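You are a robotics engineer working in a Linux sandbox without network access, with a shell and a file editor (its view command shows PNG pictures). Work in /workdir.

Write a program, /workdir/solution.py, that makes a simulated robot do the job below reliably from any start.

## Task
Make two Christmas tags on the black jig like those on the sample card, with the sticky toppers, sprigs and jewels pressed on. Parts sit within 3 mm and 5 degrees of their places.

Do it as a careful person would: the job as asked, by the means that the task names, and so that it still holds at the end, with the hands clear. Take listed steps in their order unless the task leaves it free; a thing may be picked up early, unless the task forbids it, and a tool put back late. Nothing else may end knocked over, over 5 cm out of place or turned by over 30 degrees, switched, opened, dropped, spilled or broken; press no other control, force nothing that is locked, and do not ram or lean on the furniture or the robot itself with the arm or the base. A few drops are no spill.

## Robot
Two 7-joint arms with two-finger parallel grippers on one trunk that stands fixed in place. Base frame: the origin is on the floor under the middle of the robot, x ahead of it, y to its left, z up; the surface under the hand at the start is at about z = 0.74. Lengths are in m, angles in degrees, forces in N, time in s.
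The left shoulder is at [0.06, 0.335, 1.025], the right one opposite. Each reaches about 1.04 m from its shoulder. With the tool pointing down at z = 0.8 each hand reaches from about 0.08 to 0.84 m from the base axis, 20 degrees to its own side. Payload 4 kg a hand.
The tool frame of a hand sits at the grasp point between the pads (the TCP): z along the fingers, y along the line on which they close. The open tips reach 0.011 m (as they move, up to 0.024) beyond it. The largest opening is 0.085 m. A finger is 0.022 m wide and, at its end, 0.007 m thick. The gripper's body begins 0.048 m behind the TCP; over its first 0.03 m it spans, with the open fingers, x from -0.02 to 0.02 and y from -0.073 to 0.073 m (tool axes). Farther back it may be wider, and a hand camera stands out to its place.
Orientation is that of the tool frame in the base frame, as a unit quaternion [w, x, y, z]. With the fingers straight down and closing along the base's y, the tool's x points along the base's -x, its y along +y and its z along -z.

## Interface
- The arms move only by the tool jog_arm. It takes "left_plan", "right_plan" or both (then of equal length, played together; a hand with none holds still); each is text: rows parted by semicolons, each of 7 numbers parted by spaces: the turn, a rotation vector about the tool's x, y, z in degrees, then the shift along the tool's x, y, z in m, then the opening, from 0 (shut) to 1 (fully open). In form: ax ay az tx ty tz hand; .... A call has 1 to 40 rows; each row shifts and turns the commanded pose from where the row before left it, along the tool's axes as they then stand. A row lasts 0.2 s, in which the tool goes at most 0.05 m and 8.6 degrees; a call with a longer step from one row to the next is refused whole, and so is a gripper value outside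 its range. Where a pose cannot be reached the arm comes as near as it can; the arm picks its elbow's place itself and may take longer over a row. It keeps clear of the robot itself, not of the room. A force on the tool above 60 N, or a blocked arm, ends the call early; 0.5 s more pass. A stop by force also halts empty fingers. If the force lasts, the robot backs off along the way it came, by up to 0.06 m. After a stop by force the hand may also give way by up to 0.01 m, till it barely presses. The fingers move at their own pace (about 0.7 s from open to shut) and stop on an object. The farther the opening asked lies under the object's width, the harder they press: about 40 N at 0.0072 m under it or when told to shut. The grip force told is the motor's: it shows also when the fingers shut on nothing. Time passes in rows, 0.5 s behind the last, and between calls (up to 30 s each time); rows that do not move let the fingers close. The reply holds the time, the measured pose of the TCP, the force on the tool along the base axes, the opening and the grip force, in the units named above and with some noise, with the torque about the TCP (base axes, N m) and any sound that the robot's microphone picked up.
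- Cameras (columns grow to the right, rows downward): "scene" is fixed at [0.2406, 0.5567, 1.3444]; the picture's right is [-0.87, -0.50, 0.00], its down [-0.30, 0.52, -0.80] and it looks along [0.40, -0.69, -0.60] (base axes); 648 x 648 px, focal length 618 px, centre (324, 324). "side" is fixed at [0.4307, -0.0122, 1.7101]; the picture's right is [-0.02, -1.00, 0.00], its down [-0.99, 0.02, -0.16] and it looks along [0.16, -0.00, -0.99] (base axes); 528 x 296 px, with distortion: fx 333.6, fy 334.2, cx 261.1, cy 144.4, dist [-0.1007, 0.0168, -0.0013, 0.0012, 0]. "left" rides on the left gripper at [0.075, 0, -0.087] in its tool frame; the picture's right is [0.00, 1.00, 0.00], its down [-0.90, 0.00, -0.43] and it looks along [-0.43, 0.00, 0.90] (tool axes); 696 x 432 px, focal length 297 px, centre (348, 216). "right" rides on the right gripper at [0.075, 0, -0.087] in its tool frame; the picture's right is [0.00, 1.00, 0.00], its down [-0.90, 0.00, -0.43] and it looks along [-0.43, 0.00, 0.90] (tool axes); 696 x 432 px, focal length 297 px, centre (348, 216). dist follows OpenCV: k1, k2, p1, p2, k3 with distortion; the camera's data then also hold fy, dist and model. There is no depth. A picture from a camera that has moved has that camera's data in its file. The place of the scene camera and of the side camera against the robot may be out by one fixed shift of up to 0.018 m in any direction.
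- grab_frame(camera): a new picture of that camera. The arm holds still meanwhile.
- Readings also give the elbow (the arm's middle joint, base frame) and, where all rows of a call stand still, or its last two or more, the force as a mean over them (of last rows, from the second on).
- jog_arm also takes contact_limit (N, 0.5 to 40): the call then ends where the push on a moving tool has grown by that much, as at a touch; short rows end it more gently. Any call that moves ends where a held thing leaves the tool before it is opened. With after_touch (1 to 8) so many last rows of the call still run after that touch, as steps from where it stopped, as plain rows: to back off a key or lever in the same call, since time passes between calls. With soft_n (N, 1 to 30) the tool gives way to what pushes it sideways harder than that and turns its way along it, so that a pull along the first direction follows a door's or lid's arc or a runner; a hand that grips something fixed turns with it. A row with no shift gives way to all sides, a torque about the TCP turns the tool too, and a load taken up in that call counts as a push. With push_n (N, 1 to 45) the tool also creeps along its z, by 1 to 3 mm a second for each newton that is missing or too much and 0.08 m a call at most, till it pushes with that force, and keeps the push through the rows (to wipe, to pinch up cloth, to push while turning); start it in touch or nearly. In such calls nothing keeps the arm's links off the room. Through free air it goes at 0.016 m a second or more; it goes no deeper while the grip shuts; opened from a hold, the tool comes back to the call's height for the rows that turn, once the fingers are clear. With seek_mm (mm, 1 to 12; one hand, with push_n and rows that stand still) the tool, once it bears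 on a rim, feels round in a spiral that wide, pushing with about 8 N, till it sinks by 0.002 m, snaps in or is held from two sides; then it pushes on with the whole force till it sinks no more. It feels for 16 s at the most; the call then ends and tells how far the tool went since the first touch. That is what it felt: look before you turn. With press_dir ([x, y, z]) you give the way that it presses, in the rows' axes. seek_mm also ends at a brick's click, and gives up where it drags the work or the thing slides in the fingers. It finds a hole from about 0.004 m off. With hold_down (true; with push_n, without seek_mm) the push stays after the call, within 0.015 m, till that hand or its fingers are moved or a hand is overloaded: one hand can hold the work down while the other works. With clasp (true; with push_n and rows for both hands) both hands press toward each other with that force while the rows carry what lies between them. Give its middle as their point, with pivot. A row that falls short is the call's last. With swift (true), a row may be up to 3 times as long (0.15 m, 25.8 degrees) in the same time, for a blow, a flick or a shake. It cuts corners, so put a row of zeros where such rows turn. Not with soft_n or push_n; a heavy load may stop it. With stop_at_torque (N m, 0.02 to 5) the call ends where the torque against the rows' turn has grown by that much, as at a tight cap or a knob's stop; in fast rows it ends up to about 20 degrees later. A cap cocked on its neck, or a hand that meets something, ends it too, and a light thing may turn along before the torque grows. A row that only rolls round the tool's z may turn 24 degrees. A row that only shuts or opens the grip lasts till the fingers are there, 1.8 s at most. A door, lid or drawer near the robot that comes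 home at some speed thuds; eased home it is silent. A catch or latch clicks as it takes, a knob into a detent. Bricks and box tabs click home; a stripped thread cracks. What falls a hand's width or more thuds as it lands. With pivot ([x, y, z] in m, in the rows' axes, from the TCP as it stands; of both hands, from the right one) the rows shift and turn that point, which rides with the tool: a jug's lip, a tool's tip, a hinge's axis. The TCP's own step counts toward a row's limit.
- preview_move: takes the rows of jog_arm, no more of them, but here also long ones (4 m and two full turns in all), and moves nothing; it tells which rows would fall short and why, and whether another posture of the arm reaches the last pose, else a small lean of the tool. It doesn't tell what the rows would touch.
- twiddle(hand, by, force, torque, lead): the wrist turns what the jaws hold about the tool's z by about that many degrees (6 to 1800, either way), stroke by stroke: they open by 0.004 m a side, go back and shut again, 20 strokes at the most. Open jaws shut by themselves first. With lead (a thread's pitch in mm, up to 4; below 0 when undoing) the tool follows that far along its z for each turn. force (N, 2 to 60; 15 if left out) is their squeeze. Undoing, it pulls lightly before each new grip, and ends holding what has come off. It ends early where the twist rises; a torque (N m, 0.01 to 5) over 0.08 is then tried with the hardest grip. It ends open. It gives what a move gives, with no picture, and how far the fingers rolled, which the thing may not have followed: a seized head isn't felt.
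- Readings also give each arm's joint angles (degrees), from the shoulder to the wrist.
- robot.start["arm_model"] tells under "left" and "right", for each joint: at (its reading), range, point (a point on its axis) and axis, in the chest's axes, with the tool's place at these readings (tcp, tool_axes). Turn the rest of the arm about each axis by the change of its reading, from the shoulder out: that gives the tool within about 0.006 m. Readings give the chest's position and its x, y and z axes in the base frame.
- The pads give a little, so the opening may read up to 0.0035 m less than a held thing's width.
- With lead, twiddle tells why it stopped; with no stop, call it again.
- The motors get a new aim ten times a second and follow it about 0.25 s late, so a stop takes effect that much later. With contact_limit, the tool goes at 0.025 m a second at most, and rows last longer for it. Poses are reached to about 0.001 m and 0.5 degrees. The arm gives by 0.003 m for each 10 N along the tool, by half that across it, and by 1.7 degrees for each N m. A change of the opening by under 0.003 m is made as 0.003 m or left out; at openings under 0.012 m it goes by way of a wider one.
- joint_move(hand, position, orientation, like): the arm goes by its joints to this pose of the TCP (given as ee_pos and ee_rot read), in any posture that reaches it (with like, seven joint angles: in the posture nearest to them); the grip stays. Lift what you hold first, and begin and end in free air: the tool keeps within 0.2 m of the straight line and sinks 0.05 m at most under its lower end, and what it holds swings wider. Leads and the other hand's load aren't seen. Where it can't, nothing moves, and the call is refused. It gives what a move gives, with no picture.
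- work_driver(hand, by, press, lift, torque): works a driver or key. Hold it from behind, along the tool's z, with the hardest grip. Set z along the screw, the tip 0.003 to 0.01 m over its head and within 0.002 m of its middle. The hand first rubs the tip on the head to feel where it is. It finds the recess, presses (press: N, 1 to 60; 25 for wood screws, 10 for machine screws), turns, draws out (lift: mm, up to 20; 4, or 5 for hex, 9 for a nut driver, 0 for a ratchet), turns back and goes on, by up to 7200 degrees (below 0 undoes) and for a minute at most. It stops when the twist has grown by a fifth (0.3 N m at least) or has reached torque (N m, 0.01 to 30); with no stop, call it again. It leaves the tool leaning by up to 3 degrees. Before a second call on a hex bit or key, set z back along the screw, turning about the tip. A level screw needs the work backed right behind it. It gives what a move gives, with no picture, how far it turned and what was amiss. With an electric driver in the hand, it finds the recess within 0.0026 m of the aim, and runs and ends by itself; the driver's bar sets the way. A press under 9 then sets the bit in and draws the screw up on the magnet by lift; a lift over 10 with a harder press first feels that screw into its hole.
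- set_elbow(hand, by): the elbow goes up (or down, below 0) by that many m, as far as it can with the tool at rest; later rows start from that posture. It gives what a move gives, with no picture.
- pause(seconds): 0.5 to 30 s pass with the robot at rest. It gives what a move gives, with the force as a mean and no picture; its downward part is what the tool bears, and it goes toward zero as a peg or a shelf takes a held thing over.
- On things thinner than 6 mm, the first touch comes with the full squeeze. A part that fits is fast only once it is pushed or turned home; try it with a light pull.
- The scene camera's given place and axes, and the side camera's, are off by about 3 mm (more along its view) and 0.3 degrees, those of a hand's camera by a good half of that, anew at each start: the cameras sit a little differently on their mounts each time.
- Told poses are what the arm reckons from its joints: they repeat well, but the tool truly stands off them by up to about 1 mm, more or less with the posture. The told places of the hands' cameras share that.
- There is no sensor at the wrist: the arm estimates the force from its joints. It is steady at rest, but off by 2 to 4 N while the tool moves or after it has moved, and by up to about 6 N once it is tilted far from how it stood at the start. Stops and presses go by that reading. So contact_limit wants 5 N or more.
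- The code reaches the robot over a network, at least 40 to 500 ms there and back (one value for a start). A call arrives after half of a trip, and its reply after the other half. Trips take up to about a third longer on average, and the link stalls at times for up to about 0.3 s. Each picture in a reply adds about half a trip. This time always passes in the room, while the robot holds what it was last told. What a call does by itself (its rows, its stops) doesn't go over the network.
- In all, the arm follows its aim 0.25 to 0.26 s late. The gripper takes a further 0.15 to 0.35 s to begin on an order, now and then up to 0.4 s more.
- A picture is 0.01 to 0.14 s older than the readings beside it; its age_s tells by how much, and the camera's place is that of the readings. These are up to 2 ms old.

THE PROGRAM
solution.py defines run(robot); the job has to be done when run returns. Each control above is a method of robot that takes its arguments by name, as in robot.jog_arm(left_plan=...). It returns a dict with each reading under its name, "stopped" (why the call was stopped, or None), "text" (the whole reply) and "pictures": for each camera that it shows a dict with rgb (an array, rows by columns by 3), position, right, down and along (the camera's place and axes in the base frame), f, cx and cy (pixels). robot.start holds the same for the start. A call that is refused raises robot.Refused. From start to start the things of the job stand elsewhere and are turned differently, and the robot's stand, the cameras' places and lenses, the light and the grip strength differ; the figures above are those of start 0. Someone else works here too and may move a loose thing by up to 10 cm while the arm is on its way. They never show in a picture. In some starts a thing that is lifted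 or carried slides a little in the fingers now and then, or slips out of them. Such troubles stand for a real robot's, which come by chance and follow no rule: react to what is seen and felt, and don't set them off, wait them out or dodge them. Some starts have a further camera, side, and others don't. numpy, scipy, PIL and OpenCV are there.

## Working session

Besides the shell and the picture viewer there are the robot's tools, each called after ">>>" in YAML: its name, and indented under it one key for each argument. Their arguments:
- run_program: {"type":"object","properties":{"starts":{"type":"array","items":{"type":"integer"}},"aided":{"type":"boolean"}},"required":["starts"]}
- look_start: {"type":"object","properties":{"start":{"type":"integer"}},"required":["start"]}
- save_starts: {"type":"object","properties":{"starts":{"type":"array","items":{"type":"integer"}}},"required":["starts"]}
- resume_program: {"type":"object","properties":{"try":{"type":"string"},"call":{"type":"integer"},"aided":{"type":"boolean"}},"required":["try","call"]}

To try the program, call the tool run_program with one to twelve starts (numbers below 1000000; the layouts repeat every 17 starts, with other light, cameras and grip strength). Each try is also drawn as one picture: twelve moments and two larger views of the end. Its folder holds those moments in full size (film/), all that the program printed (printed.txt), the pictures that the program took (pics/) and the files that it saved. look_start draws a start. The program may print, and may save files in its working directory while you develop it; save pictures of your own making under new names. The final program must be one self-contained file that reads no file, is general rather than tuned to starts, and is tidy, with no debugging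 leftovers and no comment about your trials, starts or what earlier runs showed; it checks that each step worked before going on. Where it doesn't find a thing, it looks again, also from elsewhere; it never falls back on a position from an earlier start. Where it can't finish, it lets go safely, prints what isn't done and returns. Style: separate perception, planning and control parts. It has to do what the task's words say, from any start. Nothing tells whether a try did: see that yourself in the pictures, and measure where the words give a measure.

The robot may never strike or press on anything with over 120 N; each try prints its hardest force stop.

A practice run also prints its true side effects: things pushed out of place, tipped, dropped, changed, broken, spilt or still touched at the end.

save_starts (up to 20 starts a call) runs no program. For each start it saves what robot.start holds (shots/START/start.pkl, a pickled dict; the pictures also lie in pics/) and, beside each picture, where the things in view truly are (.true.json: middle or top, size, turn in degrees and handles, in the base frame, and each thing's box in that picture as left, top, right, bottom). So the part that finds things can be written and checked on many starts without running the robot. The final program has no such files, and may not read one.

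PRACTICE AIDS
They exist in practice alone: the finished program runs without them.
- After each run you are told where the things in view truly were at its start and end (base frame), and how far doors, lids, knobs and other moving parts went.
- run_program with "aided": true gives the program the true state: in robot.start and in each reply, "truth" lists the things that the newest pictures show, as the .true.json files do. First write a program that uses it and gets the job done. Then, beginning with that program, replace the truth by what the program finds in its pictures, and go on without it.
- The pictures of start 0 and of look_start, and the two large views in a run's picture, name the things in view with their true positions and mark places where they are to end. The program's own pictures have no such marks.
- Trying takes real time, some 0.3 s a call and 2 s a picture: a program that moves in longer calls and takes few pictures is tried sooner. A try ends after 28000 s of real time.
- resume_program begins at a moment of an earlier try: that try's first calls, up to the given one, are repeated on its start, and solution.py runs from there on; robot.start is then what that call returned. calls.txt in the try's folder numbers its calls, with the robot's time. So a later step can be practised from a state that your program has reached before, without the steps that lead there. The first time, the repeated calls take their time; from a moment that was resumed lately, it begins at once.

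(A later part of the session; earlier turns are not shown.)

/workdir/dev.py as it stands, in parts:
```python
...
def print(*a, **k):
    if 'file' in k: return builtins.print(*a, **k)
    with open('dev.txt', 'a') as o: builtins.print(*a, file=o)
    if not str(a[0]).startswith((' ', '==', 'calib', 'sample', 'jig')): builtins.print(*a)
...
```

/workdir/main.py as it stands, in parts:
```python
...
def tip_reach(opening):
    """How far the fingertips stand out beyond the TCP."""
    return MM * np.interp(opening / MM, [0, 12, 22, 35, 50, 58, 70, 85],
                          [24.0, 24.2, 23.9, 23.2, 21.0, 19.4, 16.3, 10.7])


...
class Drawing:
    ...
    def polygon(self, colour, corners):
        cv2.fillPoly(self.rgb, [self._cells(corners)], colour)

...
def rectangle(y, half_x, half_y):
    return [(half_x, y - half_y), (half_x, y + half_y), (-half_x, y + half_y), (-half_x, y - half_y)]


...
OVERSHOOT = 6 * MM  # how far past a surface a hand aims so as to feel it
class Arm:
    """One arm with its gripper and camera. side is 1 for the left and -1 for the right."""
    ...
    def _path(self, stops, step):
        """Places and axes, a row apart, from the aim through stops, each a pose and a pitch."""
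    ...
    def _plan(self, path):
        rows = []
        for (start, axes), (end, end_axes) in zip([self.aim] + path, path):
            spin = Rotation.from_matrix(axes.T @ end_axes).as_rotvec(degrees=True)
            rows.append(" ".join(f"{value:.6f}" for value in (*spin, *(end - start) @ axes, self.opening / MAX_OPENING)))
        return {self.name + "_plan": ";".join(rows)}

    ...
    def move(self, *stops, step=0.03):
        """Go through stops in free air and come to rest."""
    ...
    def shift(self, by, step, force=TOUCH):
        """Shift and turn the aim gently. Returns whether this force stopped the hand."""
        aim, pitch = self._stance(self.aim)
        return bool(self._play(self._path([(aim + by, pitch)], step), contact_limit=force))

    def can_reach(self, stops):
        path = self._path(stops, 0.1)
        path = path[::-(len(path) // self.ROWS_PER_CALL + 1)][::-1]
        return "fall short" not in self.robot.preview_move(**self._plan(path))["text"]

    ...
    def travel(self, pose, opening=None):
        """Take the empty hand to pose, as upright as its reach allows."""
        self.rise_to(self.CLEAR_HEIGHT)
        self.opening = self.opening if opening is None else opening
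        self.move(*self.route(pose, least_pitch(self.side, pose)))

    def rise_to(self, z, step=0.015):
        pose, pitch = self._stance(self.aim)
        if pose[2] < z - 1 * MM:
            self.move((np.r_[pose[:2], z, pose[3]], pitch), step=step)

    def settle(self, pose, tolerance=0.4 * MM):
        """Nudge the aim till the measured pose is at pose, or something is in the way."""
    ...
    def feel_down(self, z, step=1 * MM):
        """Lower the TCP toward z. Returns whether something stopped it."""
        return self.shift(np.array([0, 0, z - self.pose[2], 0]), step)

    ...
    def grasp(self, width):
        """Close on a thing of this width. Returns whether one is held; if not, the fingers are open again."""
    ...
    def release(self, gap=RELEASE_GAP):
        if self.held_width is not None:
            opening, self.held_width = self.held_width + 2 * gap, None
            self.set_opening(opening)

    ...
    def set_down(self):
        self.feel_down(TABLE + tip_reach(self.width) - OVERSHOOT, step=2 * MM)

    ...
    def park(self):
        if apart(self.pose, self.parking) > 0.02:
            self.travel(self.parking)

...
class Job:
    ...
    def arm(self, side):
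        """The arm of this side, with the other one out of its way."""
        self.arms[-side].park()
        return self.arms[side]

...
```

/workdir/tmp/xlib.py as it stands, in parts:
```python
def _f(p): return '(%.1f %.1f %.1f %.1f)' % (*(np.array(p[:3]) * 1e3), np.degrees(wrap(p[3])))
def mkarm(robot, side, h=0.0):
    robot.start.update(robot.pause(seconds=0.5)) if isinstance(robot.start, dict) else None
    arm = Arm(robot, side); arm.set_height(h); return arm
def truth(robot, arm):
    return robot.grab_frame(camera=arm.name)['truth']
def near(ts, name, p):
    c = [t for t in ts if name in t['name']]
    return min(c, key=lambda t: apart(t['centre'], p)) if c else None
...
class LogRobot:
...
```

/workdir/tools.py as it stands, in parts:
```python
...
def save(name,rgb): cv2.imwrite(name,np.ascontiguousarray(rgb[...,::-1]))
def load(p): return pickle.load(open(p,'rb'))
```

```bash
cd /workdir; for r in 041_start13 041_start5; do echo == $r; grep -n -B6 -A14 "left the tool" runs/$r/dev.txt | cut -c1-200 | head -60; done; grep -l "slip\|left the tool" runs/*/printed.txt runs/*/log.txt
```

```text
== 041_start13
44-      track v30 gold topper rel (0.7 -0.4 0.0 0.1) abs (672.7 -117.4 758.0 -1.4) q 0.83 TRUE 673 -118 z758 yaw 0 tilt 0
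45-== berry sprig on the rainbow tag LAY 0 (633.3 -22.6 758.0 0.1) t 219.6 cpu 31 call 129
46-      tri (726.0 71.4 762.3 -1.8) q ['0.91', '0.85']
47-   approach v33 (726.2 72.0 762.0 -2.1) -> (725.9 71.4 762.0 -1.8) grip (-0.0 -0.7 25.7 90.0) pitch -3 spin 0 off 0.0 gap 3.5 TRUE 726 72 z762 yaw -2 tilt 0
48-   grasp True call 143 want 15.2 got 15.2 force 18.4 at (726.4 70.7 787.9 88.5)
49-   seized clear 1.3 pitch -3
50:      STOP call 144 t=246.1 [0.6929, 0.0367, 0.8035] stopped in row 4 (left hand): the held thing left the tool; the commanded pose is now the measured o
51-berry sprig on the rainbow tag: it slipped from the fingers
52-== berry sprig on the rainbow tag LAY 1 (633.3 -22.6 758.0 0.1) t 248.6 cpu 38 call 146
53-      track v34 rainbow tag rel (-0.7 0.6 0.0 0.1) abs (675.0 -30.7 756.0 0.0) q 0.85 freez 2.0 TRUE 675 -31 z756 yaw 0 tilt 0
54-      track v35 rainbow tag rel (-0.2 0.6 0.0 -0.0) abs (675.6 -30.7 756.0 -0.1) q 0.98 freez 1.5 TRUE 675 -31 z756 yaw 0 tilt 0
55-      track v35 berry sprig rel (-1.6 -4.6 0.0 -6.6) abs (632.2 -27.1 758.0 -6.6) q -0.08 TRUE 725 76 z762 yaw -2 tilt 0
56-      track v36 rainbow tag rel (-0.6 0.6 0.0 0.1) abs (675.2 -30.8 756.0 0.0) q 0.86 freez 2.4 TRUE 675 -31 z756 yaw 0 tilt 0
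57-      track v37 rainbow tag rel (-0.4 0.6 0.0 0.0) abs (675.4 -30.8 756.0 -0.1) q 0.98 freez 1.7 TRUE 675 -31 z756 yaw 0 tilt 0
58-      track v37 berry sprig rel (-0.1 -2.2 0.0 -4.8) abs (633.5 -24.8 758.0 -4.7) q 0.07 TRUE 725 76 z762 yaw -2 tilt 0
59-   inspect False call 154
60-      tri (725.3 76.5 761.6 -1.6) q ['0.91', '0.85']
61-   approach v40 (725.1 76.4 762.0 -2.0) -> (725.2 76.3 762.0 -1.4) grip (-0.0 -0.7 25.7 90.0) pitch -3 spin 0 off 0.0 gap 3.5 TRUE 725 76 z762 yaw -2 tilt 0
62-   grasp True call 167 want 15.2 got 15.2 force 17.4 at (725.2 75.4 788.2 88.6)
63-   seized clear 1.6 pitch -3
64-      track v41 rainbow tag rel (-0.0 0.5 0.0 0.0) abs (675.7 -30.8 756.0 -0.0) q 0.94 freez 1.6 TRUE 675 -31 z756 yaw 0 tilt 0
--
147-      track v85 rainbow tag rel (-0.0 0.6 0.0 0.2) abs (675.7 -30.8 756.0 0.1) q 0.89 freez 1.9 TRUE 676 -31 z756 yaw 0 tilt 0
148-      track v86 rainbow tag rel (0.7 0.5 0.0 0.1) abs (676.5 -30.9 756.0 0.0) q 0.94 freez 1.4 TRUE 676 -31 z756 yaw 0 tilt 0
149-      track v86 silver jewel rel (0.2 -1.4 0.0 0.0) abs (645.2 -50.2 758.0 0.0) q 1.00 TRUE 645 -51 z758 yaw 109 tilt 0
150-== silver jewel on the rainbow tag PRESS 0 (644.9 -48.8 758.0 0.0) t 561.4 cpu 86 call 347
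151-      track v87 silver jewel rel (-0.1 0.4 0.0 0.0) abs (645.2 -50.0 758.0 0.0) q 1.00 TRUE 645 -51 z758 yaw 109 tilt 0
152-   press F [-0.3 -1.2  5.8] calls 2 dz 0.4 (644.3 -49.8 787.9 119.9) pitch -0 w 4.3 call 353
153:      STOP call 355 t=572.9 [0.645, -0.0502, 0.7906] stopped in row 8 (left hand): the held thing left the tool; the commanded pose is now the measured o
154-silver jewel CLING followed v89 -0.25 TRUE 640 -53 z758 yaw 111 tilt 18
155-      track v90 silver jewel rel (5.1 -7.4 0.0 0.0) abs (650.3 -57.5 758.0 0.0) q 0.05 TRUE 640 -53 z788 yaw 111 tilt 24
156-   press F [-2.1  1.3  9.5] calls 1 dz 0.8 (644.8 -51.0 788.3 120.3) pitch -0 w 9.4 call 362
157-silver jewel CLING followed v92 0.50 TRUE 642 -52 z760 yaw 111 tilt 1
158-   press F [-0.2  0.1  7.7] calls 1 dz 0.9 (644.9 -50.7 788.4 119.7) pitch -0 w 9.4 call 369
159-silver jewel CLING followed v94 -0.12 TRUE 640 -54 z759 yaw 100 tilt 21
160-      track v95 silver jewel rel (5.2 -7.8 0.0 0.0) abs (650.5 -57.8 758.0 0.0) q 0.05 TRUE 640 -54 z788 yaw 102 tilt 24
161-   press F [ 0.8 -0.5  9.4] calls 1 dz 0.9 (644.8 -50.5 788.4 119.9) pitch -0 w 9.4 call 379
162-silver jewel CLING followed v97 1.25 TRUE 641 -52 z761 yaw 100 tilt 2
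163-   press F [-1.6  0.3  9.6] calls 1 dz 1.0 (644.4 -50.6 788.5 119.9) pitch -0 w 9.4 call 385
164-silver jewel CLING followed v99 0.62 TRUE 642 -53 z762 yaw 101 tilt 6
165-   press F [-1.3  1.7  8. ] calls 1 dz 1.0 (645.5 -50.7 788.5 119.6) pitch -0 w 9.4 call 394
166-silver jewel CLING followed v101 0.88 TRUE 642 -53 z760 yaw 101 tilt 4
167-   press F [-0.1  1.   9. ] calls 1 dz 0.8 (645.2 -50.0 788.3 120.1) pitch -0 w 9.4 call 402
== 041_start5
49-   seized clear 0.7 pitch 0
50-      track v34 rainbow tag rel (0.1 0.4 0.0 0.1) abs (525.0 69.2 756.0 0.1) q 0.94 freez 0.3 TRUE 525 69 z756 yaw 0 tilt 0
51-      held v34 slide (0.1 -0.4 0.0 0.2) abs (482.6 77.5 769.5 0.3) q 0.58 TRUE 482 77 z770 yaw 0 tilt 0
52-      touch (to 776.8) (484.3 75.1 782.5 90.3) [-0.2, 0.2, 1.4]
53-      track v35 rainbow tag rel (0.0 0.5 0.0 -0.0) abs (524.9 69.4 756.0 -0.0) q 0.98 freez 0.4 TRUE 525 69 z756 yaw 0 tilt 0
54-      held v35 slide (0.4 -0.1 0.0 -0.2) abs (484.3 77.3 757.7 -0.1) q 0.60 TRUE 484 77 z758 yaw 0 tilt 0
55:      STOP call 146 t=271.8 [0.4835, 0.0757, 0.8152] stopped in row 3 (left hand): the held thing left the tool; the commanded pose is now the measured o
56:berry sprig on the rainbow tag: the left arm did not get there (stopped in row 3 (left hand): the held thing left the tool; the commanded pose is now the measured one)
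57-== berry sprig on the rainbow tag LAY 1 (484.0 77.7 758.0 -0.0) t 272.9 cpu 38 call 147
58-      track v36 rainbow tag rel (-0.3 0.4 0.0 0.1) abs (524.6 69.3 756.0 0.1) q 0.97 freez 1.3 TRUE 525 69 z756 yaw 0 tilt 0
59-      track v36 berry sprig rel (0.4 -0.3 0.0 0.4) abs (484.1 77.3 758.0 0.5) q 0.92 TRUE 484 77 z758 yaw 0 tilt 0
60-      track v37 berry sprig rel (0.2 -0.0 0.0 -0.4) abs (484.3 77.3 758.0 0.1) q 0.92 TRUE 484 77 z758 yaw 0 tilt 0
61-   press F [-0.1  1.5  9.5] calls 1 dz -0.4 (484.3 77.6 786.6 60.3) pitch -0 w 0.0 call 157
62-    followed v39 0.00 TRUE 484 77 z758 yaw 0 tilt 0
63-      track v40 berry sprig rel (-0.6 0.0 0.0 -0.2) abs (483.8 77.3 758.0 -0.1) q 0.92 TRUE 484 77 z758 yaw 0 tilt 0
64-      track v41 rainbow tag rel (-0.7 0.6 0.0 0.1) abs (524.2 69.5 756.0 0.1) q 0.98 freez 1.2 TRUE 524 69 z756 yaw 0 tilt 0
65-      track v41 berry sprig rel (0.4 -0.3 0.0 0.4) abs (483.6 77.5 758.0 0.5) q 0.93 TRUE 484 77 z758 yaw 0 tilt 0
66-== fir sprig on the rainbow tag LAY 0 (555.1 72.7 758.0 8.1) t 296.9 cpu 40 call 165
67-      tri (631.7 173.2 762.1 6.0) q ['0.90', '0.92']
68-   approach v44 (631.7 173.4 762.0 6.0) -> (631.7 173.2 762.0 6.0) grip (0.0 0.0 24.4 0.0) pitch 0 spin 0 off 0.0 gap 3.5 TRUE 632 173 z762 yaw 6 tilt 0
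69-   grasp True call 178 want 32.8 got 33.5 force 18.4 at (631.6 173.3 786.5 6.2)
70-   seized clear 1.2 pitch 0
runs/008_start0/printed.txt
runs/009_start2/printed.txt
runs/018_start1/printed.txt
runs/022_start3/printed.txt
runs/024_start1/printed.txt
runs/034_start3/printed.txt
runs/041_start13/printed.txt
runs/041_start5/printed.txt
runs/054_start17/printed.txt
runs/008_start0/log.txt
runs/009_start2/log.txt
runs/022_start3/log.txt
runs/026_start1/log.txt
runs/034_start3/log.txt
runs/038_start3/log.txt
runs/041_start13/log.txt
runs/041_start5/log.txt
runs/045_start5/log.txt
runs/046_start5/log.txt
runs/048_start5/log.txt
runs/054_start17/log.txt
```

```bash
cd /workdir; grep -h "held v" runs/054_*/dev.txt runs/04[19]_*/dev.txt runs/039_*/dev.txt | awk '{gsub(/[()]/,""); if (sqrt($4*$4)>1.6 || sqrt($6*$6)>1 || sqrt($7*$7)>3) print}' | head -60; sed -n 265,273p runs/054_start17/log.txt; sed -n 265,273p runs/054_start17/calls.txt | cut -c1-300
```

```text
      held v16 slide -1.7 -0.0 -4.1 -0.7 abs 574.5 -168.0 762.6 -0.6 q 0.93 TRUE 575 -168 z763 yaw 0 tilt 0
      held v17 slide -1.2 0.3 -3.5 -0.4 abs 575.6 -167.2 756.1 0.7 q 0.93 TRUE 576 -168 z756 yaw 1 tilt 0
      held v64 slide 0.0 0.3 -1.8 0.0 abs 605.7 -153.6 766.8 0.1 q 0.79 TRUE 604 -153 z769 yaw 1 tilt 0
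      held v64 slide 2.0 0.5 0.0 0.0 abs 498.5 -32.9 769.3 -0.0 q 0.22 TRUE 496 -33 z769 yaw 1 tilt 0
      held v65 slide 2.2 0.5 0.0 0.0 abs 499.1 -32.5 757.7 -0.0 q 0.26 TRUE 497 -33 z758 yaw 1 tilt 0
      held v22 slide -0.7 0.5 -1.5 0.0 abs 575.3 19.6 764.2 0.1 q 0.96 TRUE 576 19 z763 yaw 0 tilt 1
      held v66 slide 1.7 0.5 0.0 0.0 abs 546.7 -84.6 757.6 -0.2 q 0.30 TRUE 545 -86 z758 yaw 1 tilt 0
      held v23 slide -1.4 -0.8 1.6 -0.2 abs 674.3 -30.9 757.6 -0.2 q 0.98 TRUE 675 -31 z756 yaw 0 tilt 1
      held v70 slide 0.0 -0.3 -2.7 0.0 abs 594.4 -49.5 766.6 -0.5 q 0.81 TRUE 595 -50 z769 yaw 108 tilt 1
362 588.7 left 5 - [0.4, 0.6, 30.5] [0.5709, 0.0182, 0.7916] F [-1.6, -0.2, -1.2] w 0.0 26.3 
363 589.5 left 1 G [-0.5, -0.2, 0.9] [0.5721, 0.0178, 0.7905] F [-0.6, 0.2, -0.3] w 0.0 26.8 
364 590.3 left 1 G [0.5, 0.1, -0.1] [0.5719, 0.0178, 0.7906] F [-1.6, -0.2, -0.1] w 0.0 27.0 
365 591.1 left 1 G [0.4, 0.1, -0.1] [0.5708, 0.018, 0.7909] F [-1.0, -0.6, 1.3] w 0.0 26.5 
366 591.9 left 1 G [-0.4, -0.0, 0.1] [0.5708, 0.018, 0.7907] F [-1.0, -0.5, 1.2] w 0.0 27.3 
367 593.7 left 6 - [0.9, 0.6, 6.5] [0.5709, 0.0179, 0.7877] F [-2.1, -0.7, 4.2] w 0.0 22.9 
368 595.1 left 4 - [0.4, 0.3, 1.8] [0.5709, 0.0179, 0.7876] F [-3.1, 0.1, 7.5] w 0.0 23.9 
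370 600.0 left 21 - [-1.4, -0.8, -10.3] [0.5712, 0.0182, 0.7931] F [-2.5, 0.1, -1.7] w 0.0 26.8 
372 601.4 left 3 - [0.0, 0.0, -29.2] [0.5715, 0.0181, 0.8217] F [-2.1, -0.3, -1.2] w 0.0 26.5 
265 437.7 s grab_frame
266 438.9 s jog_arm
267 440.1 s jog_arm
268 441.9 s jog_arm
269 443.3 s jog_arm
270 445.3 s jog_arm
271 446.3 s jog_arm
272 447.5 s jog_arm
273 449.2 s jog_arm
```

```bash
cd /workdir; grep -n "left the tool\|slip" runs/008_start0/printed.txt runs/009_start2/printed.txt runs/018_start1/printed.txt runs/022_start3/printed.txt | cut -c1-250; awk '$1>=266 && $1<=273' runs/054_start17/log.txt; tail -40 runs/054_start17/printed.txt | cut -c1-400
```

```text
runs/008_start0/printed.txt:137:      STOP t=750.3 stopped in row 1 (left hand): the held thing left the tool; the commanded pose is now the measured one
runs/008_start0/printed.txt:142:      STOP t=781.8 stopped in row 1 (left hand): the held thing left the tool; the commanded pose is now the measured one
runs/009_start2/printed.txt:39:      STOP t=235.2 stopped in row 1 (right hand): the held thing left the tool; the commanded pose is now the measured one
runs/009_start2/printed.txt:48:burgundy tag: it slipped from the fingers
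runs/009_start2/printed.txt:107:      STOP t=642.5 stopped in row 15 (left hand): the held thing left the tool; the commanded pose is now the measured one
runs/009_start2/printed.txt:108:silver jewel on the rainbow tag: it slipped from the fingers
runs/018_start1/printed.txt:12:      trouble it slipped from the fingers 131
runs/022_start3/printed.txt:82:      STOP call 221 t=370.5 [0.8126, -0.1139, 0.8036] stopped in row 2 (right hand): the held thing left the tool; the commanded pose is now the measured 
runs/022_start3/printed.txt:83:gold jewel on the burgundy tag: it slipped from the fingers
266 438.9 right 2 - [0.3, -0.6, 0.0] [0.6845, -0.1874, 0.8074] F [0.6, -1.9, -0.9] w 0.0192 0.0 
267 440.1 right 3 G [0.0, 0.0, 9.5] [0.6838, -0.1884, 0.7977] F [-1.1, -0.3, 1.3] w 0.0192 0.0 
268 441.9 right 6 G [0.0, 0.0, 10.3] [0.6841, -0.1883, 0.7875] F [-1.7, -1.0, 0.4] w 0.0192 0.1 
269 443.3 right 1 - [0.0, 0.0, 0.0] [0.6842, -0.1882, 0.7875] F [-1.4, -1.0, -0.4] w 0.0115 16.4 
270 445.3 right 12 - [113.5, 129.7, -6.9] [0.5867, -0.1177, 0.8023] F [0.6, 0.3, 0.7] w 0.0078 0.0 stopped in row 8 (right hand): the held thing left the tool; the commanded pose is now the
271 446.3 right 1 - [0.0, 0.0, 0.0] [0.5865, -0.1178, 0.8028] F [0.6, 0.4, 0.8] w 0.0155 0.0 
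272 447.5 right 3 - [-0.1, -0.1, -22.8] [0.5862, -0.1176, 0.8255] F [1.3, -1.0, -1.8] w 0.0155 0.1 
273 449.2 right 3 - [-11.6, 38.8, 0.0] [0.5903, -0.0773, 0.825] F [-1.1, -1.7, 1.0] w 0.0851 0.1 
gold jewel on the burgundy tag: it slipped from the fingers
fir sprig CLING followed v92 1.00 TRUE 605 21 z762 yaw 7 tilt 3
fir sprig on the rainbow tag: it clung to the fingers
gold jewel CLING followed v120 0.75 TRUE 545 -87 z761 yaw 222 tilt 179
gold jewel CLING followed v122 -0.25 TRUE 537 -89 z756 yaw 206 tilt 140
gold jewel CLING followed v125 -0.25 TRUE 535 -63 z758 yaw -1 tilt 4
gold jewel CLING followed v128 -0.25 TRUE 536 -63 z758 yaw -1 tilt 4
gold jewel CLING followed v131 -0.25 TRUE 536 -63 z758 yaw -1 tilt 4
gold jewel CLING followed v134 -0.25 TRUE 536 -63 z758 yaw -1 tilt 4
gold jewel on the burgundy tag: it clung to the fingers
gold jewel on the burgundy tag: it was not found within reach
gold jewel on the burgundy tag: it was not found within reach
Not done: gold jewel on the burgundy tag
END t 1162.3 cpu 275 call 675
FINAL thick burgundy tag z [0.756, 0.758] gold j 0.3/1, gold j 1.1, gold j 0.4
BONDS tilt 80 gold t ok, gold j ok, gold j ok
FINAL thick rainbow tag z [0.756, 0.758] white  1.2/-1, fir sp 1.2/-1, berry 0.7/-1, silver 1.0
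BONDS tilt 80 berry  ok, fir sp ok, white  ok, silver ok
```

```bash
cd /workdir; sed -n 34,52p runs/009_start2/printed.txt | cut -c1-220; echo ...; sed -n 102,116p runs/009_start2/printed.txt | cut -c1-220; echo ...; sed -n 78,92p runs/022_start3/printed.txt | cut -c1-220; cat tmp/xlib.py; cat tmp/x35.py | head -50
```

```text
   approach v22 (579.8 -112.9 762.0 3.0) -> ('(579.2 -114.0 759.0 4.5)', 'grip', '(0.0 0.0 19.9 0.0)', 'pitch 0 spin 0', 'off', '(0.0 0.0 0.0 0.0)') TRUE [0.579, -0.114] z0 0.756 yaw 4.0 tilt 4
   grasp False want 58.0 got 53.3 force 0.2 at (579.5 -114.4 779.4 4.8) j [5.4, 55.0, -32.1, 79.9, 32.2, 53.9, 139.5]
burgundy tag: the fingers did not close on it
      tri (578.9 -112.7 759.8 6.4) q ['0.81', '0.68']
   approach v25 (579.6 -111.3 762.0 5.0) -> ('(578.3 -112.5 762.0 6.1)', 'grip', '(0.0 0.0 16.4 0.0)', 'pitch 0 spin 0', 'off', '(0.0 0.0 0.0 0.0)') TRUE [0.579, -0.112] z0 0.756 yaw 6.0 tilt 4
      STOP t=235.2 stopped in row 1 (right hand): the held thing left the tool; the commanded pose is now the measured one
   grasp False want 58.0 got 53.3 force 0.1 at (578.2 -112.6 778.2 6.1) j [5.3, 55.3, -32.7, 79.8, 32.6, 54.2, 140.3]
burgundy tag: the fingers did not close on it
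      tri (578.0 -110.2 758.9 9.1) q ['0.79', '0.73']
   approach v28 (579.1 -108.5 762.0 7.9) -> ('(578.0 -110.2 758.9 9.1)', 'grip', '(0.0 0.0 19.9 0.0)', 'pitch 0 spin 0', 'off', '(0.0 0.0 0.0 0.0)') TRUE [0.578, -0.11] z0 0.756 yaw 9.0 tilt 4
   grasp True want 58.0 got 58.1 force 19.3 at (578.7 -110.3 778.0 8.8) j [5.6, 55.6, -33.1, 79.3, 33.4, 54.9, 142.3]
      track v29 burgundy tag rel (0.0 -0.4 0.0 -0.4) abs (574.4 -118.2 767.0 -0.2) q 0.71 TRUE [0.575, -0.118] z0 0.764 yaw 0.0 tilt 3
      STOP t=275.8 stopped in row 6 (right hand): the force on the tool passed its limit at 60 N (the readings are from after the stop); the commanded pose is now the measured one
      touch at 778.7 (to 769.1) (576.2 -120.8 778.7 -0.3) [0.7, -0.4, 3.0]
burgundy tag: it slipped from the fingers
      tri (571.2 -120.3 755.5 -0.1) q ['0.17', '0.37']
   approach v32 (574.8 -115.5 762.0 0.1) -> None TRUE [0.574, -0.118] z0 0.756 yaw 0.0 tilt 0
      tri (574.1 -117.8 755.9 0.1) q ['0.96', '0.94']
   approach v38 (576.2 -117.0 762.0 -0.5) -> ('(574.1 -117.8 755.9 0.1)', 'grip', '(0.0 0.0 19.9 0.0)', 'pitch 0 spin 0', 'off', '(0.0 0.0 0.0 0.0)') TRUE [0.574, -0.118] z0 0.756 yaw 0.0 tilt 0
...
   push 17.4 N z 786.4
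== silver jewel on the rainbow tag (543.8 -50.2 758.0 -0.1) t 616.5 cpu 127
      tri (579.0 69.9 762.2 -8.7) q ['1.00', '0.88']
   approach v69 (579.0 69.8 762.0 -8.7) -> ('(579.2 69.9 762.0 -8.7)', 'grip', '(0.0 0.0 24.7 126.0)', 'pitch 0 spin 252', 'off', '(-0.6 -0.4 0.0 0.0)') TRUE [0.579, 0.069] z0 0.762 yaw -8.0 tilt 0
   grasp True want 11.9 got 11.5 force 19.1 at (579.0 69.8 787.3 9.1) j [10.1, 56.7, -33.3, 74.2, 32.5, 58.7, 122.5]
      STOP t=642.5 stopped in row 15 (left hand): the held thing left the tool; the commanded pose is now the measured one
silver jewel on the rainbow tag: it slipped from the fingers
   approach v71 (534.9 -150.4 762.0 -8.7) -> None TRUE [0.543, -0.046] z0 0.758 yaw 179.0 tilt 0
      tri (600.0 -147.8 744.4 -8.7) q ['0.42', '0.34']
   approach v73 (596.1 -150.6 762.0 -8.7) -> None TRUE [0.543, -0.046] z0 0.758 yaw 179.0 tilt 0
      tri (602.9 -170.5 792.0 -8.7) q ['0.30', '0.29']
   approach v75 (606.0 -150.6 762.0 -8.7) -> None TRUE [0.543, -0.046] z0 0.758 yaw 179.0 tilt 0
      tri (569.4 -154.6 756.9 -8.7) q ['0.39', '0.29']
   approach v77 (562.2 -150.5 762.0 -8.7) -> None TRUE [0.543, -0.046] z0 0.758 yaw 179.0 tilt 0
      tri (564.3 -147.3 744.2 -8.7) q ['0.41', '0.52']
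...
      tri (821.9 -116.7 761.8 4.1) q ['0.81', '0.70']
   approach v51 (821.6 -116.2 762.0 4.1) -> (821.8 -116.7 762.0 4.1) grip (0.2 0.2 26.8 -135.0) pitch 15 spin 144 off 0.0 gap 3.5 TRUE 821 -116 z762 yaw 5 tilt 0
   grasp True call 220 want 11.8 got 10.5 force 19.1 at (821.9 -116.2 791.2 13.2)
   seized clear 3.0 pitch 15
      STOP call 221 t=370.5 [0.8126, -0.1139, 0.8036] stopped in row 2 (right hand): the held thing left the tool; the commanded pose is now the measured 
gold jewel on the burgundy tag: it slipped from the fingers
== gold jewel on the burgundy tag try 2 (596.9 -35.6 758.0 0.6) t 372.7 cpu 61 call 223
      track v52 burgundy tag rel (0.1 -0.3 0.0 0.4) abs (625.0 -18.0 756.0 0.6) q 0.96 freez 0.0 TRUE 625 -17 z756 yaw 0 tilt 0
      track v52 gold jewel rel (6.5 -4.8 0.0 0.0) abs (603.3 -40.1 758.0 0.6) q 0.00 TRUE 712 -125 z762 yaw 5 tilt 0
      track v53 burgundy tag rel (0.4 -0.0 0.0 0.6) abs (625.3 -17.7 756.0 0.8) q 0.97 freez 0.0 TRUE 625 -17 z756 yaw 0 tilt 0
      track v53 gold jewel rel (6.9 -4.5 0.0 0.0) abs (604.1 -39.6 758.0 0.8) q 0.00 TRUE 712 -125 z762 yaw 5 tilt 0
      track v54 burgundy tag rel (0.5 -0.6 0.0 0.0) abs (625.4 -18.3 756.0 0.2) q 0.94 freez -0.5 TRUE 625 -17 z756 yaw 0 tilt 0
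      track v54 gold jewel rel (6.3 -4.8 0.0 0.0) abs (603.3 -40.3 758.0 0.2) q 0.00 TRUE 712 -125 z762 yaw 5 tilt 0
      track v55 burgundy tag rel (0.3 -0.5 0.0 0.4) abs (625.2 -18.2 756.0 0.6) q 0.93 freez -0.3 TRUE 625 -17 z756 yaw 0 tilt 0
      track v55 gold jewel rel (2.1 -5.8 0.0 0.0) abs (599.1 -41.4 758.0 0.6) q 0.00 TRUE 712 -125 z762 yaw 5 tilt 0

def _f(p): return '(%.1f %.1f %.1f %.1f)' % (*(np.array(p[:3]) * 1e3), np.degrees(wrap(p[3])))
def mkarm(robot, side, h=0.0):
    robot.start.update(robot.pause(seconds=0.5)) if isinstance(robot.start, dict) else None
    arm = Arm(robot, side); arm.set_height(h); return arm
def truth(robot, arm):
    return robot.grab_frame(camera=arm.name)['truth']
def near(ts, name, p):
    c = [t for t in ts if name in t['name']]
    return min(c, key=lambda t: apart(t['centre'], p)) if c else None
def ft(t): return t and '%d %d z%d-%d t%d' % (*(np.array(t['centre'][:2] + t['foot_top_z']) * 1e3).round(), t['tilt'])
def go(arm, p, tol=.0006):
    for i in range(4):
        a = arm._stance(arm.aim)[0]; e = p - arm.pose; e[3] = wrap(e[3])
        if abs(e[:3]).max() < tol: break
        arm._play(arm._path([(a + e, 0)] * 2, .004))
class LogRobot:
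    def __init__(s, r): s._r = r; s.start = r.start; s.Refused = r.Refused; s.n = 0
    def __getattr__(s, k):
        f = getattr(s._r, k)
        def g(**a):
            r = f(**a); s.n += 1
            h = 'left' if 'left_plan' in a else 'right'
            if k == 'jog_arm':
                rows = a[h + '_plan'].split(';'); tot = np.array([[float(x) for x in row.split()] for row in rows]).sum(0)[3:6] * 1e3
                with open('log.txt', 'a') as o: print(s.n, r['clock'], h, len(rows), [x for x in a if 'plan' not in x], tot.round(1).tolist(), r[h + '_ee_pos'], 'F', r[h + '_wrist_force'], 'w', r[h + '_grip_width'], r[h + '_grip_force'], (r['stopped'] or '')[:90], [v for kk, v in r.items() if 'reach' in kk or 'sound' in kk or 'hear' in kk], file=o)
            return r
        return g
H = (0.0001, 0.0004)
def run(robot):
    robot = LogRobot(robot); arm = mkarm(robot, -1, H[0]); arm.opening = .0083
    def show(what):
        ts = truth(robot, arm); u = near(ts, 'gold jewel', arm.pose); tag = near(ts, 'thick', arm.pose)
        print(what, _f(arm.pose), 'w %.1f g %.1f' % (arm.width * 1e3, arm.reading['right_grip_force']), 'jewel', ft(u), 'tag', ft(tag), (arm.reading['stopped'] or '')[:50])
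        return u['foot_top_z'][0] < .7595 and u['tilt'] < 3
    home = arm.pose; home[2] = .758 + .0065 + .024
    arm.glide([0, 0, .7895 - arm.pose[2], 0]); show('level')
    arm.set_opening(0); show('shut')
    for roll in (15, -15, 24, -24, 15, -15):
        arm.move((home + [0, 0, .003, 0], 0)); arm.bear_down(home[2], 7); arm.rock(np.radians(roll), .003); arm.ease_off(.0045)
        if show('rock %d' % roll): break
```

```bash
cd /workdir; ls shots | tr '\n' ' '; cat > tmp/u2.py <<'E'
import json,glob,numpy as np,pickle
from PIL import Image, ImageDraw
W=420
im=Image.new('RGB',(W*4,int(W*0.62)*5),'white'); d=ImageDraw.Draw(im)
for s in range(17):
    ts={}
    for f in glob.glob(f'shots/{s}/pics/*.true.json'):
        j=json.load(open(f)); j=j if isinstance(j,list) else j.get('things',j)
        for t in j: ts[(t['name'],tuple(t['centre']))]=t
    ox,oy=(s%4)*W,(s//4)*int(W*.62)
    P=lambda x,y:(ox+W/2-y*W/1.1, oy+(0.98-x)*W/1.1)
    d.rectangle([ox,oy,ox+W-1,oy+int(W*.62)-1],outline='gray'); d.text((ox+3,oy+3),str(s),fill='black')
    for t in ts.values():
        c=t['centre']; sz=t.get('size',[.02,.02,.02]); a=np.radians(t['yaw'])
        R=np.array([[np.cos(a),-np.sin(a)],[np.sin(a),np.cos(a)]])
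        pts=[P(*(np.array(c[:2])+R@np.array([i*sz[0]/2,j*sz[1]/2]))) for i,j in((1,1),(1,-1),(-1,-1),(-1,1))]
        n=t['name']; col='red' if 'jig' in n else 'blue' if any(k in n for k in('jewel','sprig','joy','thick')) else 'black'
        d.polygon(pts,outline=col)
    for x in (.35,.45): d.line([P(x,.02),P(x,-.02)],fill='green')
    if s==0: print([(t['name'],t['centre'],t.get('size')) for t in ts.values()])
im.save('tmp/m.png')
E
./py tmp/u2.py
```

```text
0 1 10 11 12 13 14 15 16 2 3 4 5 6 7 8 9 [('thick rainbow tag', [0.722, 0.191, 0.763], [0.058, 0.106, 0.002]), ('white joy topper', [0.571, 0.161, 0.765], [0.049, 0.052, 0.005]), ('fir sprig', [0.755, 0.119, 0.765], [0.034, 0.016, 0.005]), ('berry sprig', [0.7, 0.119, 0.765], [0.035, 0.015, 0.005]), ('silver jewel', [0.645, 0.12, 0.765], [0.012, 0.012, 0.006]), ('thick burgundy tag', [0.695, -0.262, 0.763], [0.058, 0.106, 0.002]), ('gold joy topper', [0.552, -0.208, 0.765], [0.049, 0.051, 0.005]), ('gold jewel', [0.74, -0.194, 0.765], [0.012, 0.012, 0.006]), ('gold jewel', [0.686, -0.187, 0.765], [0.012, 0.012, 0.006]), ('gold jewel', [0.631, -0.179, 0.765], [0.012, 0.012, 0.006]), ('letter s block', [0.545, -0.34, 0.752], [0.016, 0.02, 0.025]), ('letter r block', [0.545, -0.405, 0.752], [0.016, 0.02, 0.025]), ('letter x block', [0.625, -0.34, 0.752], [0.016, 0.02, 0.025]), ('burgundy trimmings board', [0.636, -0.22, 0.751], [0.13, 0.26, 0.022]), ('red wedge', [0.625, -0.405, 0.75], [0.014, 0.02, 0.02]), ('letter e block', [0.705, -0.34, 0.752], [0.016, 0.02, 0.025])]
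```

View /workdir/tmp/m.png

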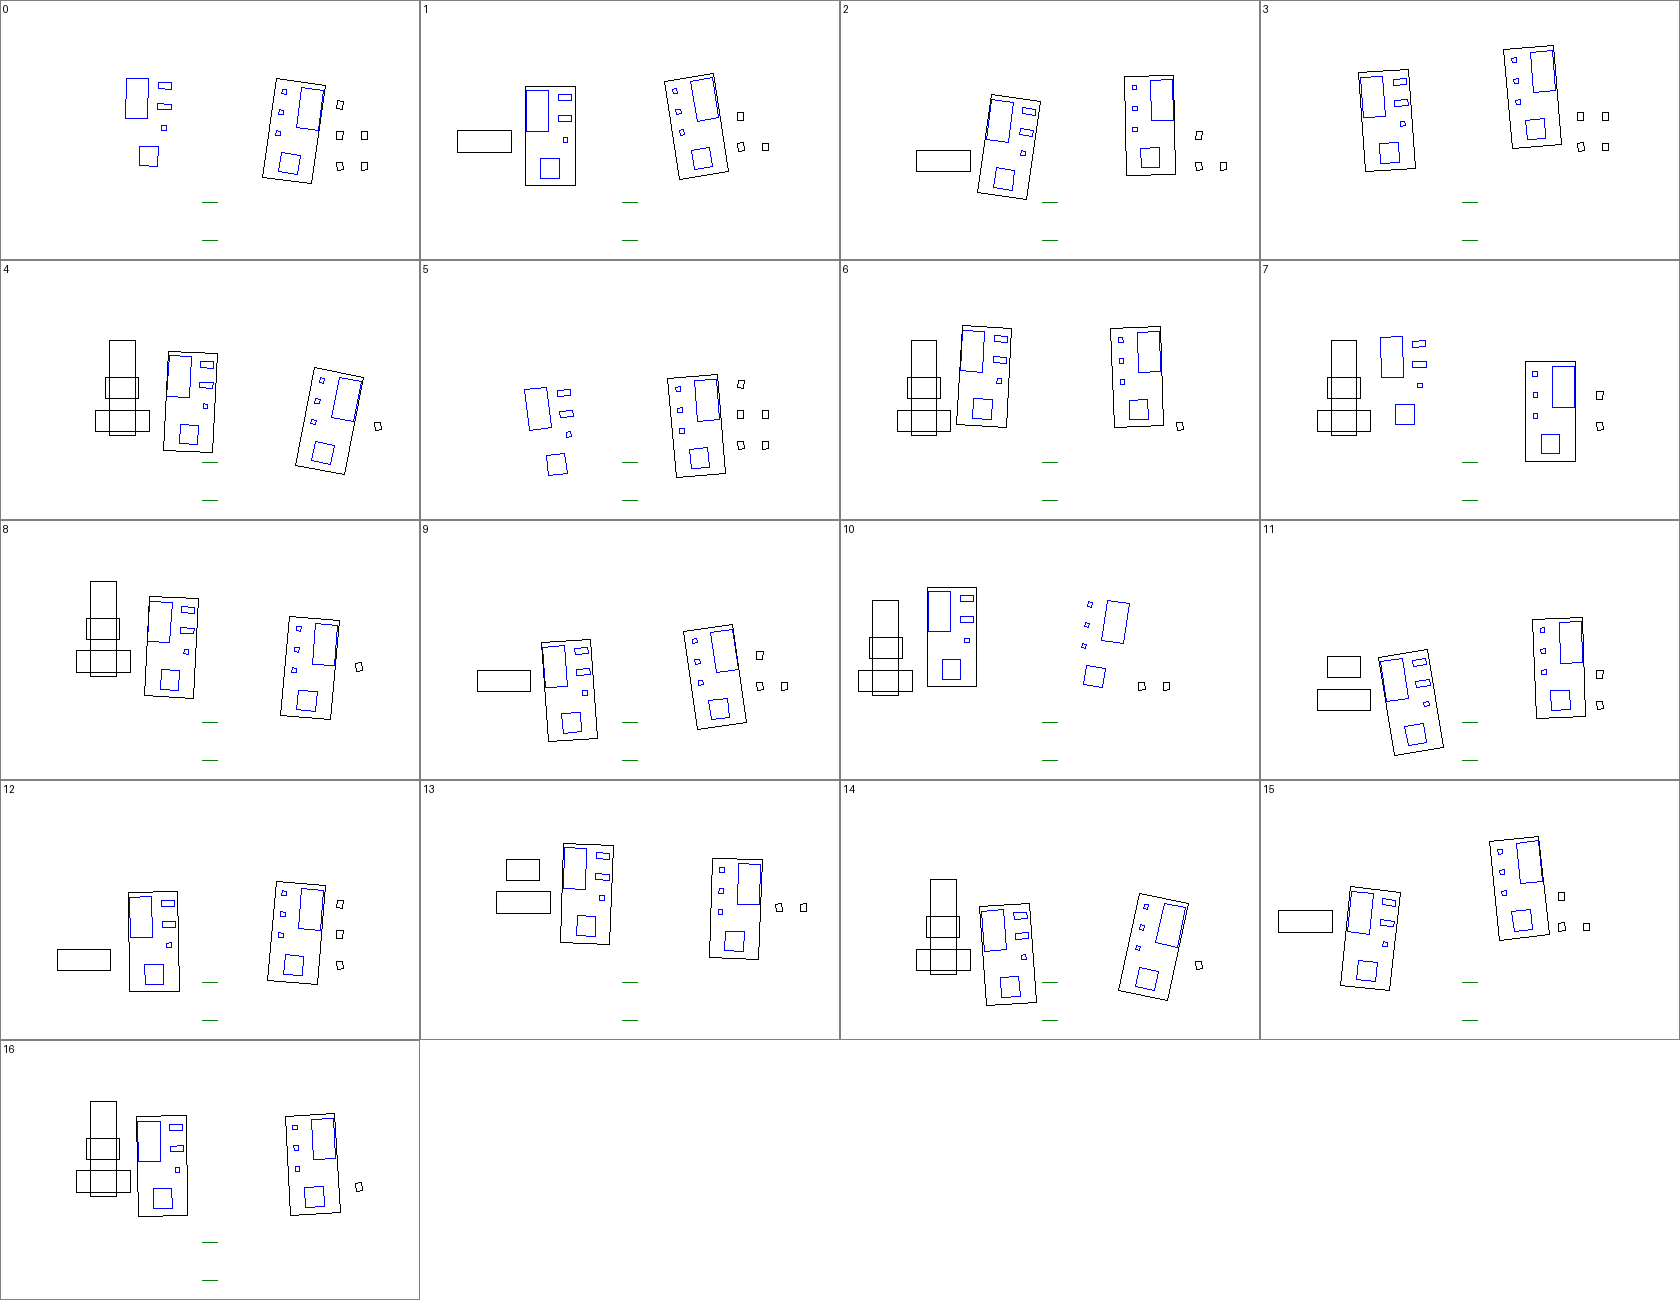

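```bash
cd /workdir; cp -r src tmp/src_v6; cat tmp/xlib.py | head -5 >/dev/null; cat > tmp/x36.py <<'E'
def _stance(tool):
    place, axes = tool
    return np.r_[place, np.arctan2(-axes[0, 1], axes[1, 1])], np.arctan2(-axes[2, 0], -axes[2, 2])
Arm._stance = staticmethod(_stance)
MEETING = np.array([0.45, 0.0, 0.98])
def run(robot):
    robot = LogRobot(robot)
    A = mkarm(robot, -1, .0001); B = mkarm(robot, 1, .0008)
    A.opening = A.width; B.opening = B.width
    def show(what, arm):
        ts = truth(robot, arm); u = near(ts, 'gold jewel', arm.pose)
        print(what, _f(arm.pose), 'pitch %.1f w %.1f g %.1f' % (np.degrees(arm._stance(arm.tool)[1]), arm.width * 1e3, arm.reading[arm.name + '_grip_force']), 'jewel', u and (u['centre'], u['tilt']), arm.reading[arm.name + '_wrist_force'], arm.reading[arm.name + '_joint angles'], (arm.reading['stopped'] or '')[:90])
    tcp = np.array([.6145, -.16, .754 + tip_reach(.0185), np.radians(18)])
    A.travel(tcp + [0, 0, .03, 0], .0185); A.settle(tcp + [0, 0, .012, 0]); A.feel_down(tcp[2] - OVERSHOOT); show('touch', A)
    A.settle(A.pose + [0, 0, .0065 - .00165 + tip_reach(.0115) - tip_reach(.0185), 0], .0003); print(A.grasp(.0119)); show('grasped', A)
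    w = A.width
    def facing(arm, gap): return np.r_[MEETING + [0, arm.side * (tip_reach(w) + gap), 0], arm.side * np.pi / 2], -np.pi / 2
    A.rise_to(.85)
    print('reach', A.can_reach([facing(A, .06), facing(A, 0)]))
    A.move(facing(A, .06), facing(A, 0), step=.02); A.settle(facing(A, 0)[0]); show('offered', A)
    B.opening = w + .007
    print('reach', B.can_reach([facing(B, .06), facing(B, 0)]))
    print(robot.preview_move(**B._plan(B._path([facing(B, .06), facing(B, 0)], .03)))['text'])
    B.move(facing(B, .06), facing(B, .015)); B.settle(facing(B, .008)[0]); show('near', B); robot.grab_frame(camera='scene')
    print(B.shift(np.array([0, -.014, 0, 0]), .001)); show('met', B); show('met', A)
    print(B.grasp(w)); show('both', B); show('both', A)
    A.release(); show('released', A)
    A.move(facing(A, .06), step=.01); show('away', B); A.park()
    spot = np.array([.45, -.025, .74 + tip_reach(w) + .00165, np.pi / 2])
    B.move((spot + [0, 0, .1, 0], 0), step=.02); B.move((spot + [0, 0, .01, 0], 0), step=.02); show('over', B)
    B.set_down(); show('down', B); B.release(); B.rise_to(.82); show('left', B)
E
cat main.py tmp/xlib.py tmp/x36.py > solution.py
```

```text
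(no output)
```

>>> resume_program:
  try: "054_start17"
  call: 280
  aided: true

```text
start 17: the program ran to its end; ended at 524 s after 48 calls; force stops 0; side effects: none; picture: runs/055_start17/film.png
truly, at the start (base frame, m): thick rainbow tag middle [0.722, 0.191, 0.763], turned -91.0 degrees; white joy topper middle [0.571, 0.161, 0.765], turned -91.0 degrees; fir sprig middle [0.755, 0.119, 0.765], turned -91.0 degrees; berry sprig middle [0.7, 0.119, 0.765], turned -91.0 degrees; silver jewel middle [0.645, 0.12, 0.765], turned -91.0 degrees; thick burgundy tag middle [0.695, -0.261, 0.763], turned -98.0 degrees; gold joy topper middle [0.552, -0.208, 0.765], turned -98.0 degrees; gold jewel middle [0.74, -0.194, 0.765], turned -98.0 degrees; gold jewel middle [0.686, -0.186, 0.765], turned -98.0 degrees; gold jewel middle [0.631, -0.179, 0.765], turned -98.0 degrees; red album page middle [0.559, 0.33, 0.757], turned -90.0 degrees; letter s block middle [0.545, -0.34, 0.752], turned -85.0 degrees; gold album cover middle [0.645, 0.33, 0.757], turned -90.0 degrees; page rest middle [0.645, 0.33, 0.748], turned -90.0 degrees; rainbow trimmings board middle [0.656, 0.16, 0.751], turned -91.0 degrees; letter r block middle [0.545, -0.405, 0.752], turned -88.0 degrees
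truly, at the end (base frame, m): thick rainbow tag middle [0.574, 0.018, 0.757], turned -89.0 degrees; white joy topper middle [0.571, 0.018, 0.761], turned -90.0 degrees; fir sprig middle [0.605, 0.021, 0.76], turned -82.0 degrees; berry sprig middle [0.533, 0.026, 0.76], turned -90.0 degrees; silver jewel middle [0.645, 0.119, 0.765], turned -91.0 degrees; thick burgundy tag middle [0.575, -0.069, 0.757], turned -90.0 degrees; gold joy topper middle [0.571, -0.068, 0.761], turned -90.0 degrees; gold jewel middle [0.535, -0.063, 0.761], turned -90.0 degrees; gold jewel middle [0.469, 0.157, 0.743], turned 88.0 degrees; gold jewel middle [0.606, -0.054, 0.761], turned -89.0 degrees; letter r block middle [0.545, -0.405, 0.752], turned -88.0 degrees; letter s block middle [0.545, -0.34, 0.752], turned -85.0 degrees; burgundy trimmings board middle [0.636, -0.221, 0.751], turned -98.0 degrees; rainbow trimmings board middle [0.656, 0.159, 0.751], turned -91.0 degrees; sample card middle [0.735, -0.025, 0.745], turned -90.0 degrees; red wedge middle [0.625, -0.405, 0.75], turned -90.0 degrees
touch (614.4 -160.4 778.0 18.1) pitch -0.1 w 19.2 g 0.1 jewel ([0.614, -0.16, 0.757], 180) [0.0, -0.6, 0.8] [-2.0, 59.3, -39.4, 74.8, 39.4, 59.7, 154.8] stopped in row 16 (right hand): the force on the tool changed by as much as was asked; the
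False
grasped (614.6 -159.7 784.2 18.1) pitch -0.0 w 18.9 g 0.0 jewel ([0.619, -0.172, 0.757], 180) [-0.5, 0.2, 1.5] [-2.1, 58.7, -39.6, 74.6, 39.2, 60.3, 154.9] 
reach True
offered (450.0 -24.3 979.2 -90.0) pitch -90.0 w 18.9 g 0.0 jewel ([0.437, 0.006, 0.97], 179) [-1.1, 4.0, 7.2] [-41.8, 81.3, -69.1, 116.0, -49.9, 28.0, 144.6] 
reach True
every row is in reach
near (450.6 32.1 979.7 89.5) pitch -90.0 w 25.9 g 0.3 jewel ([0.438, 0.003, 0.97], 178) [-6.9, 2.1, -1.6] [-36.4, 68.7, -53.5, 115.5, -66.4, 45.2, 157.6] 
False
met (450.7 20.0 980.7 89.8) pitch -90.0 w 25.9 g 0.6 jewel ([0.444, -0.001, 0.97], 174) [-9.0, 4.4, -0.8] [-35.1, 69.3, -54.4, 115.7, -68.3, 43.6, 159.1] 
met (450.0 -24.3 979.2 -90.0) pitch -90.0 w 18.9 g 0.0 jewel ([0.444, -0.001, 0.97], 174) [-1.1, 4.0, 7.2] [-41.8, 81.3, -69.1, 116.0, -49.9, 28.0, 144.6] 
False
both (451.8 20.0 980.1 90.0) pitch -90.0 w 25.5 g 0.1 jewel ([0.535, -0.063, 0.761], 0) [-6.9, 3.4, -0.2] [-35.2, 69.5, -54.6, 115.8, -68.7, 43.3, 159.5] 
both (450.0 -24.3 979.2 -90.0) pitch -90.0 w 18.9 g 0.0 jewel ([0.535, -0.063, 0.761], 0) [-1.1, 4.0, 7.2] [-41.8, 81.3, -69.1, 116.0, -49.9, 28.0, 144.6] 
released (450.0 -24.3 979.2 -90.0) pitch -90.0 w 18.9 g 0.0 jewel ([0.535, -0.063, 0.761], 0) [-1.1, 4.0, 7.2] [-41.8, 81.3, -69.1, 116.0, -49.9, 28.0, 144.6] 
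away (451.8 20.0 980.1 90.0) pitch -90.0 w 25.5 g 0.1 jewel ([0.535, -0.063, 0.761], 0) [-6.9, 3.4, -0.2] [-35.2, 69.5, -54.6, 115.8, -68.7, 43.3, 159.5] 
over (449.8 -24.8 775.9 90.2) pitch -0.0 w 25.5 g 0.1 jewel ([0.535, -0.063, 0.761], 0) [-1.8, 0.6, 0.3] [49.3, 47.2, 12.0, 89.1, -12.4, 45.0, 57.5] 
down (450.4 -24.4 763.7 90.2) pitch 0.2 w 25.5 g 0.1 jewel ([0.535, -0.063, 0.761], 0) [-2.0, 0.6, -0.6] [49.6, 48.5, 12.6, 89.4, -13.6, 43.6, 58.5] stopped in row 10 (left hand): the force on the tool changed by as much as was asked; the 
left (450.1 -24.5 820.2 90.2) pitch 0.2 w 25.5 g 0.1 jewel ([0.535, -0.063, 0.761], 0) [-1.8, 0.1, 0.3] [50.0, 43.2, 13.2, 87.5, -11.6, 50.7, 56.9]
```

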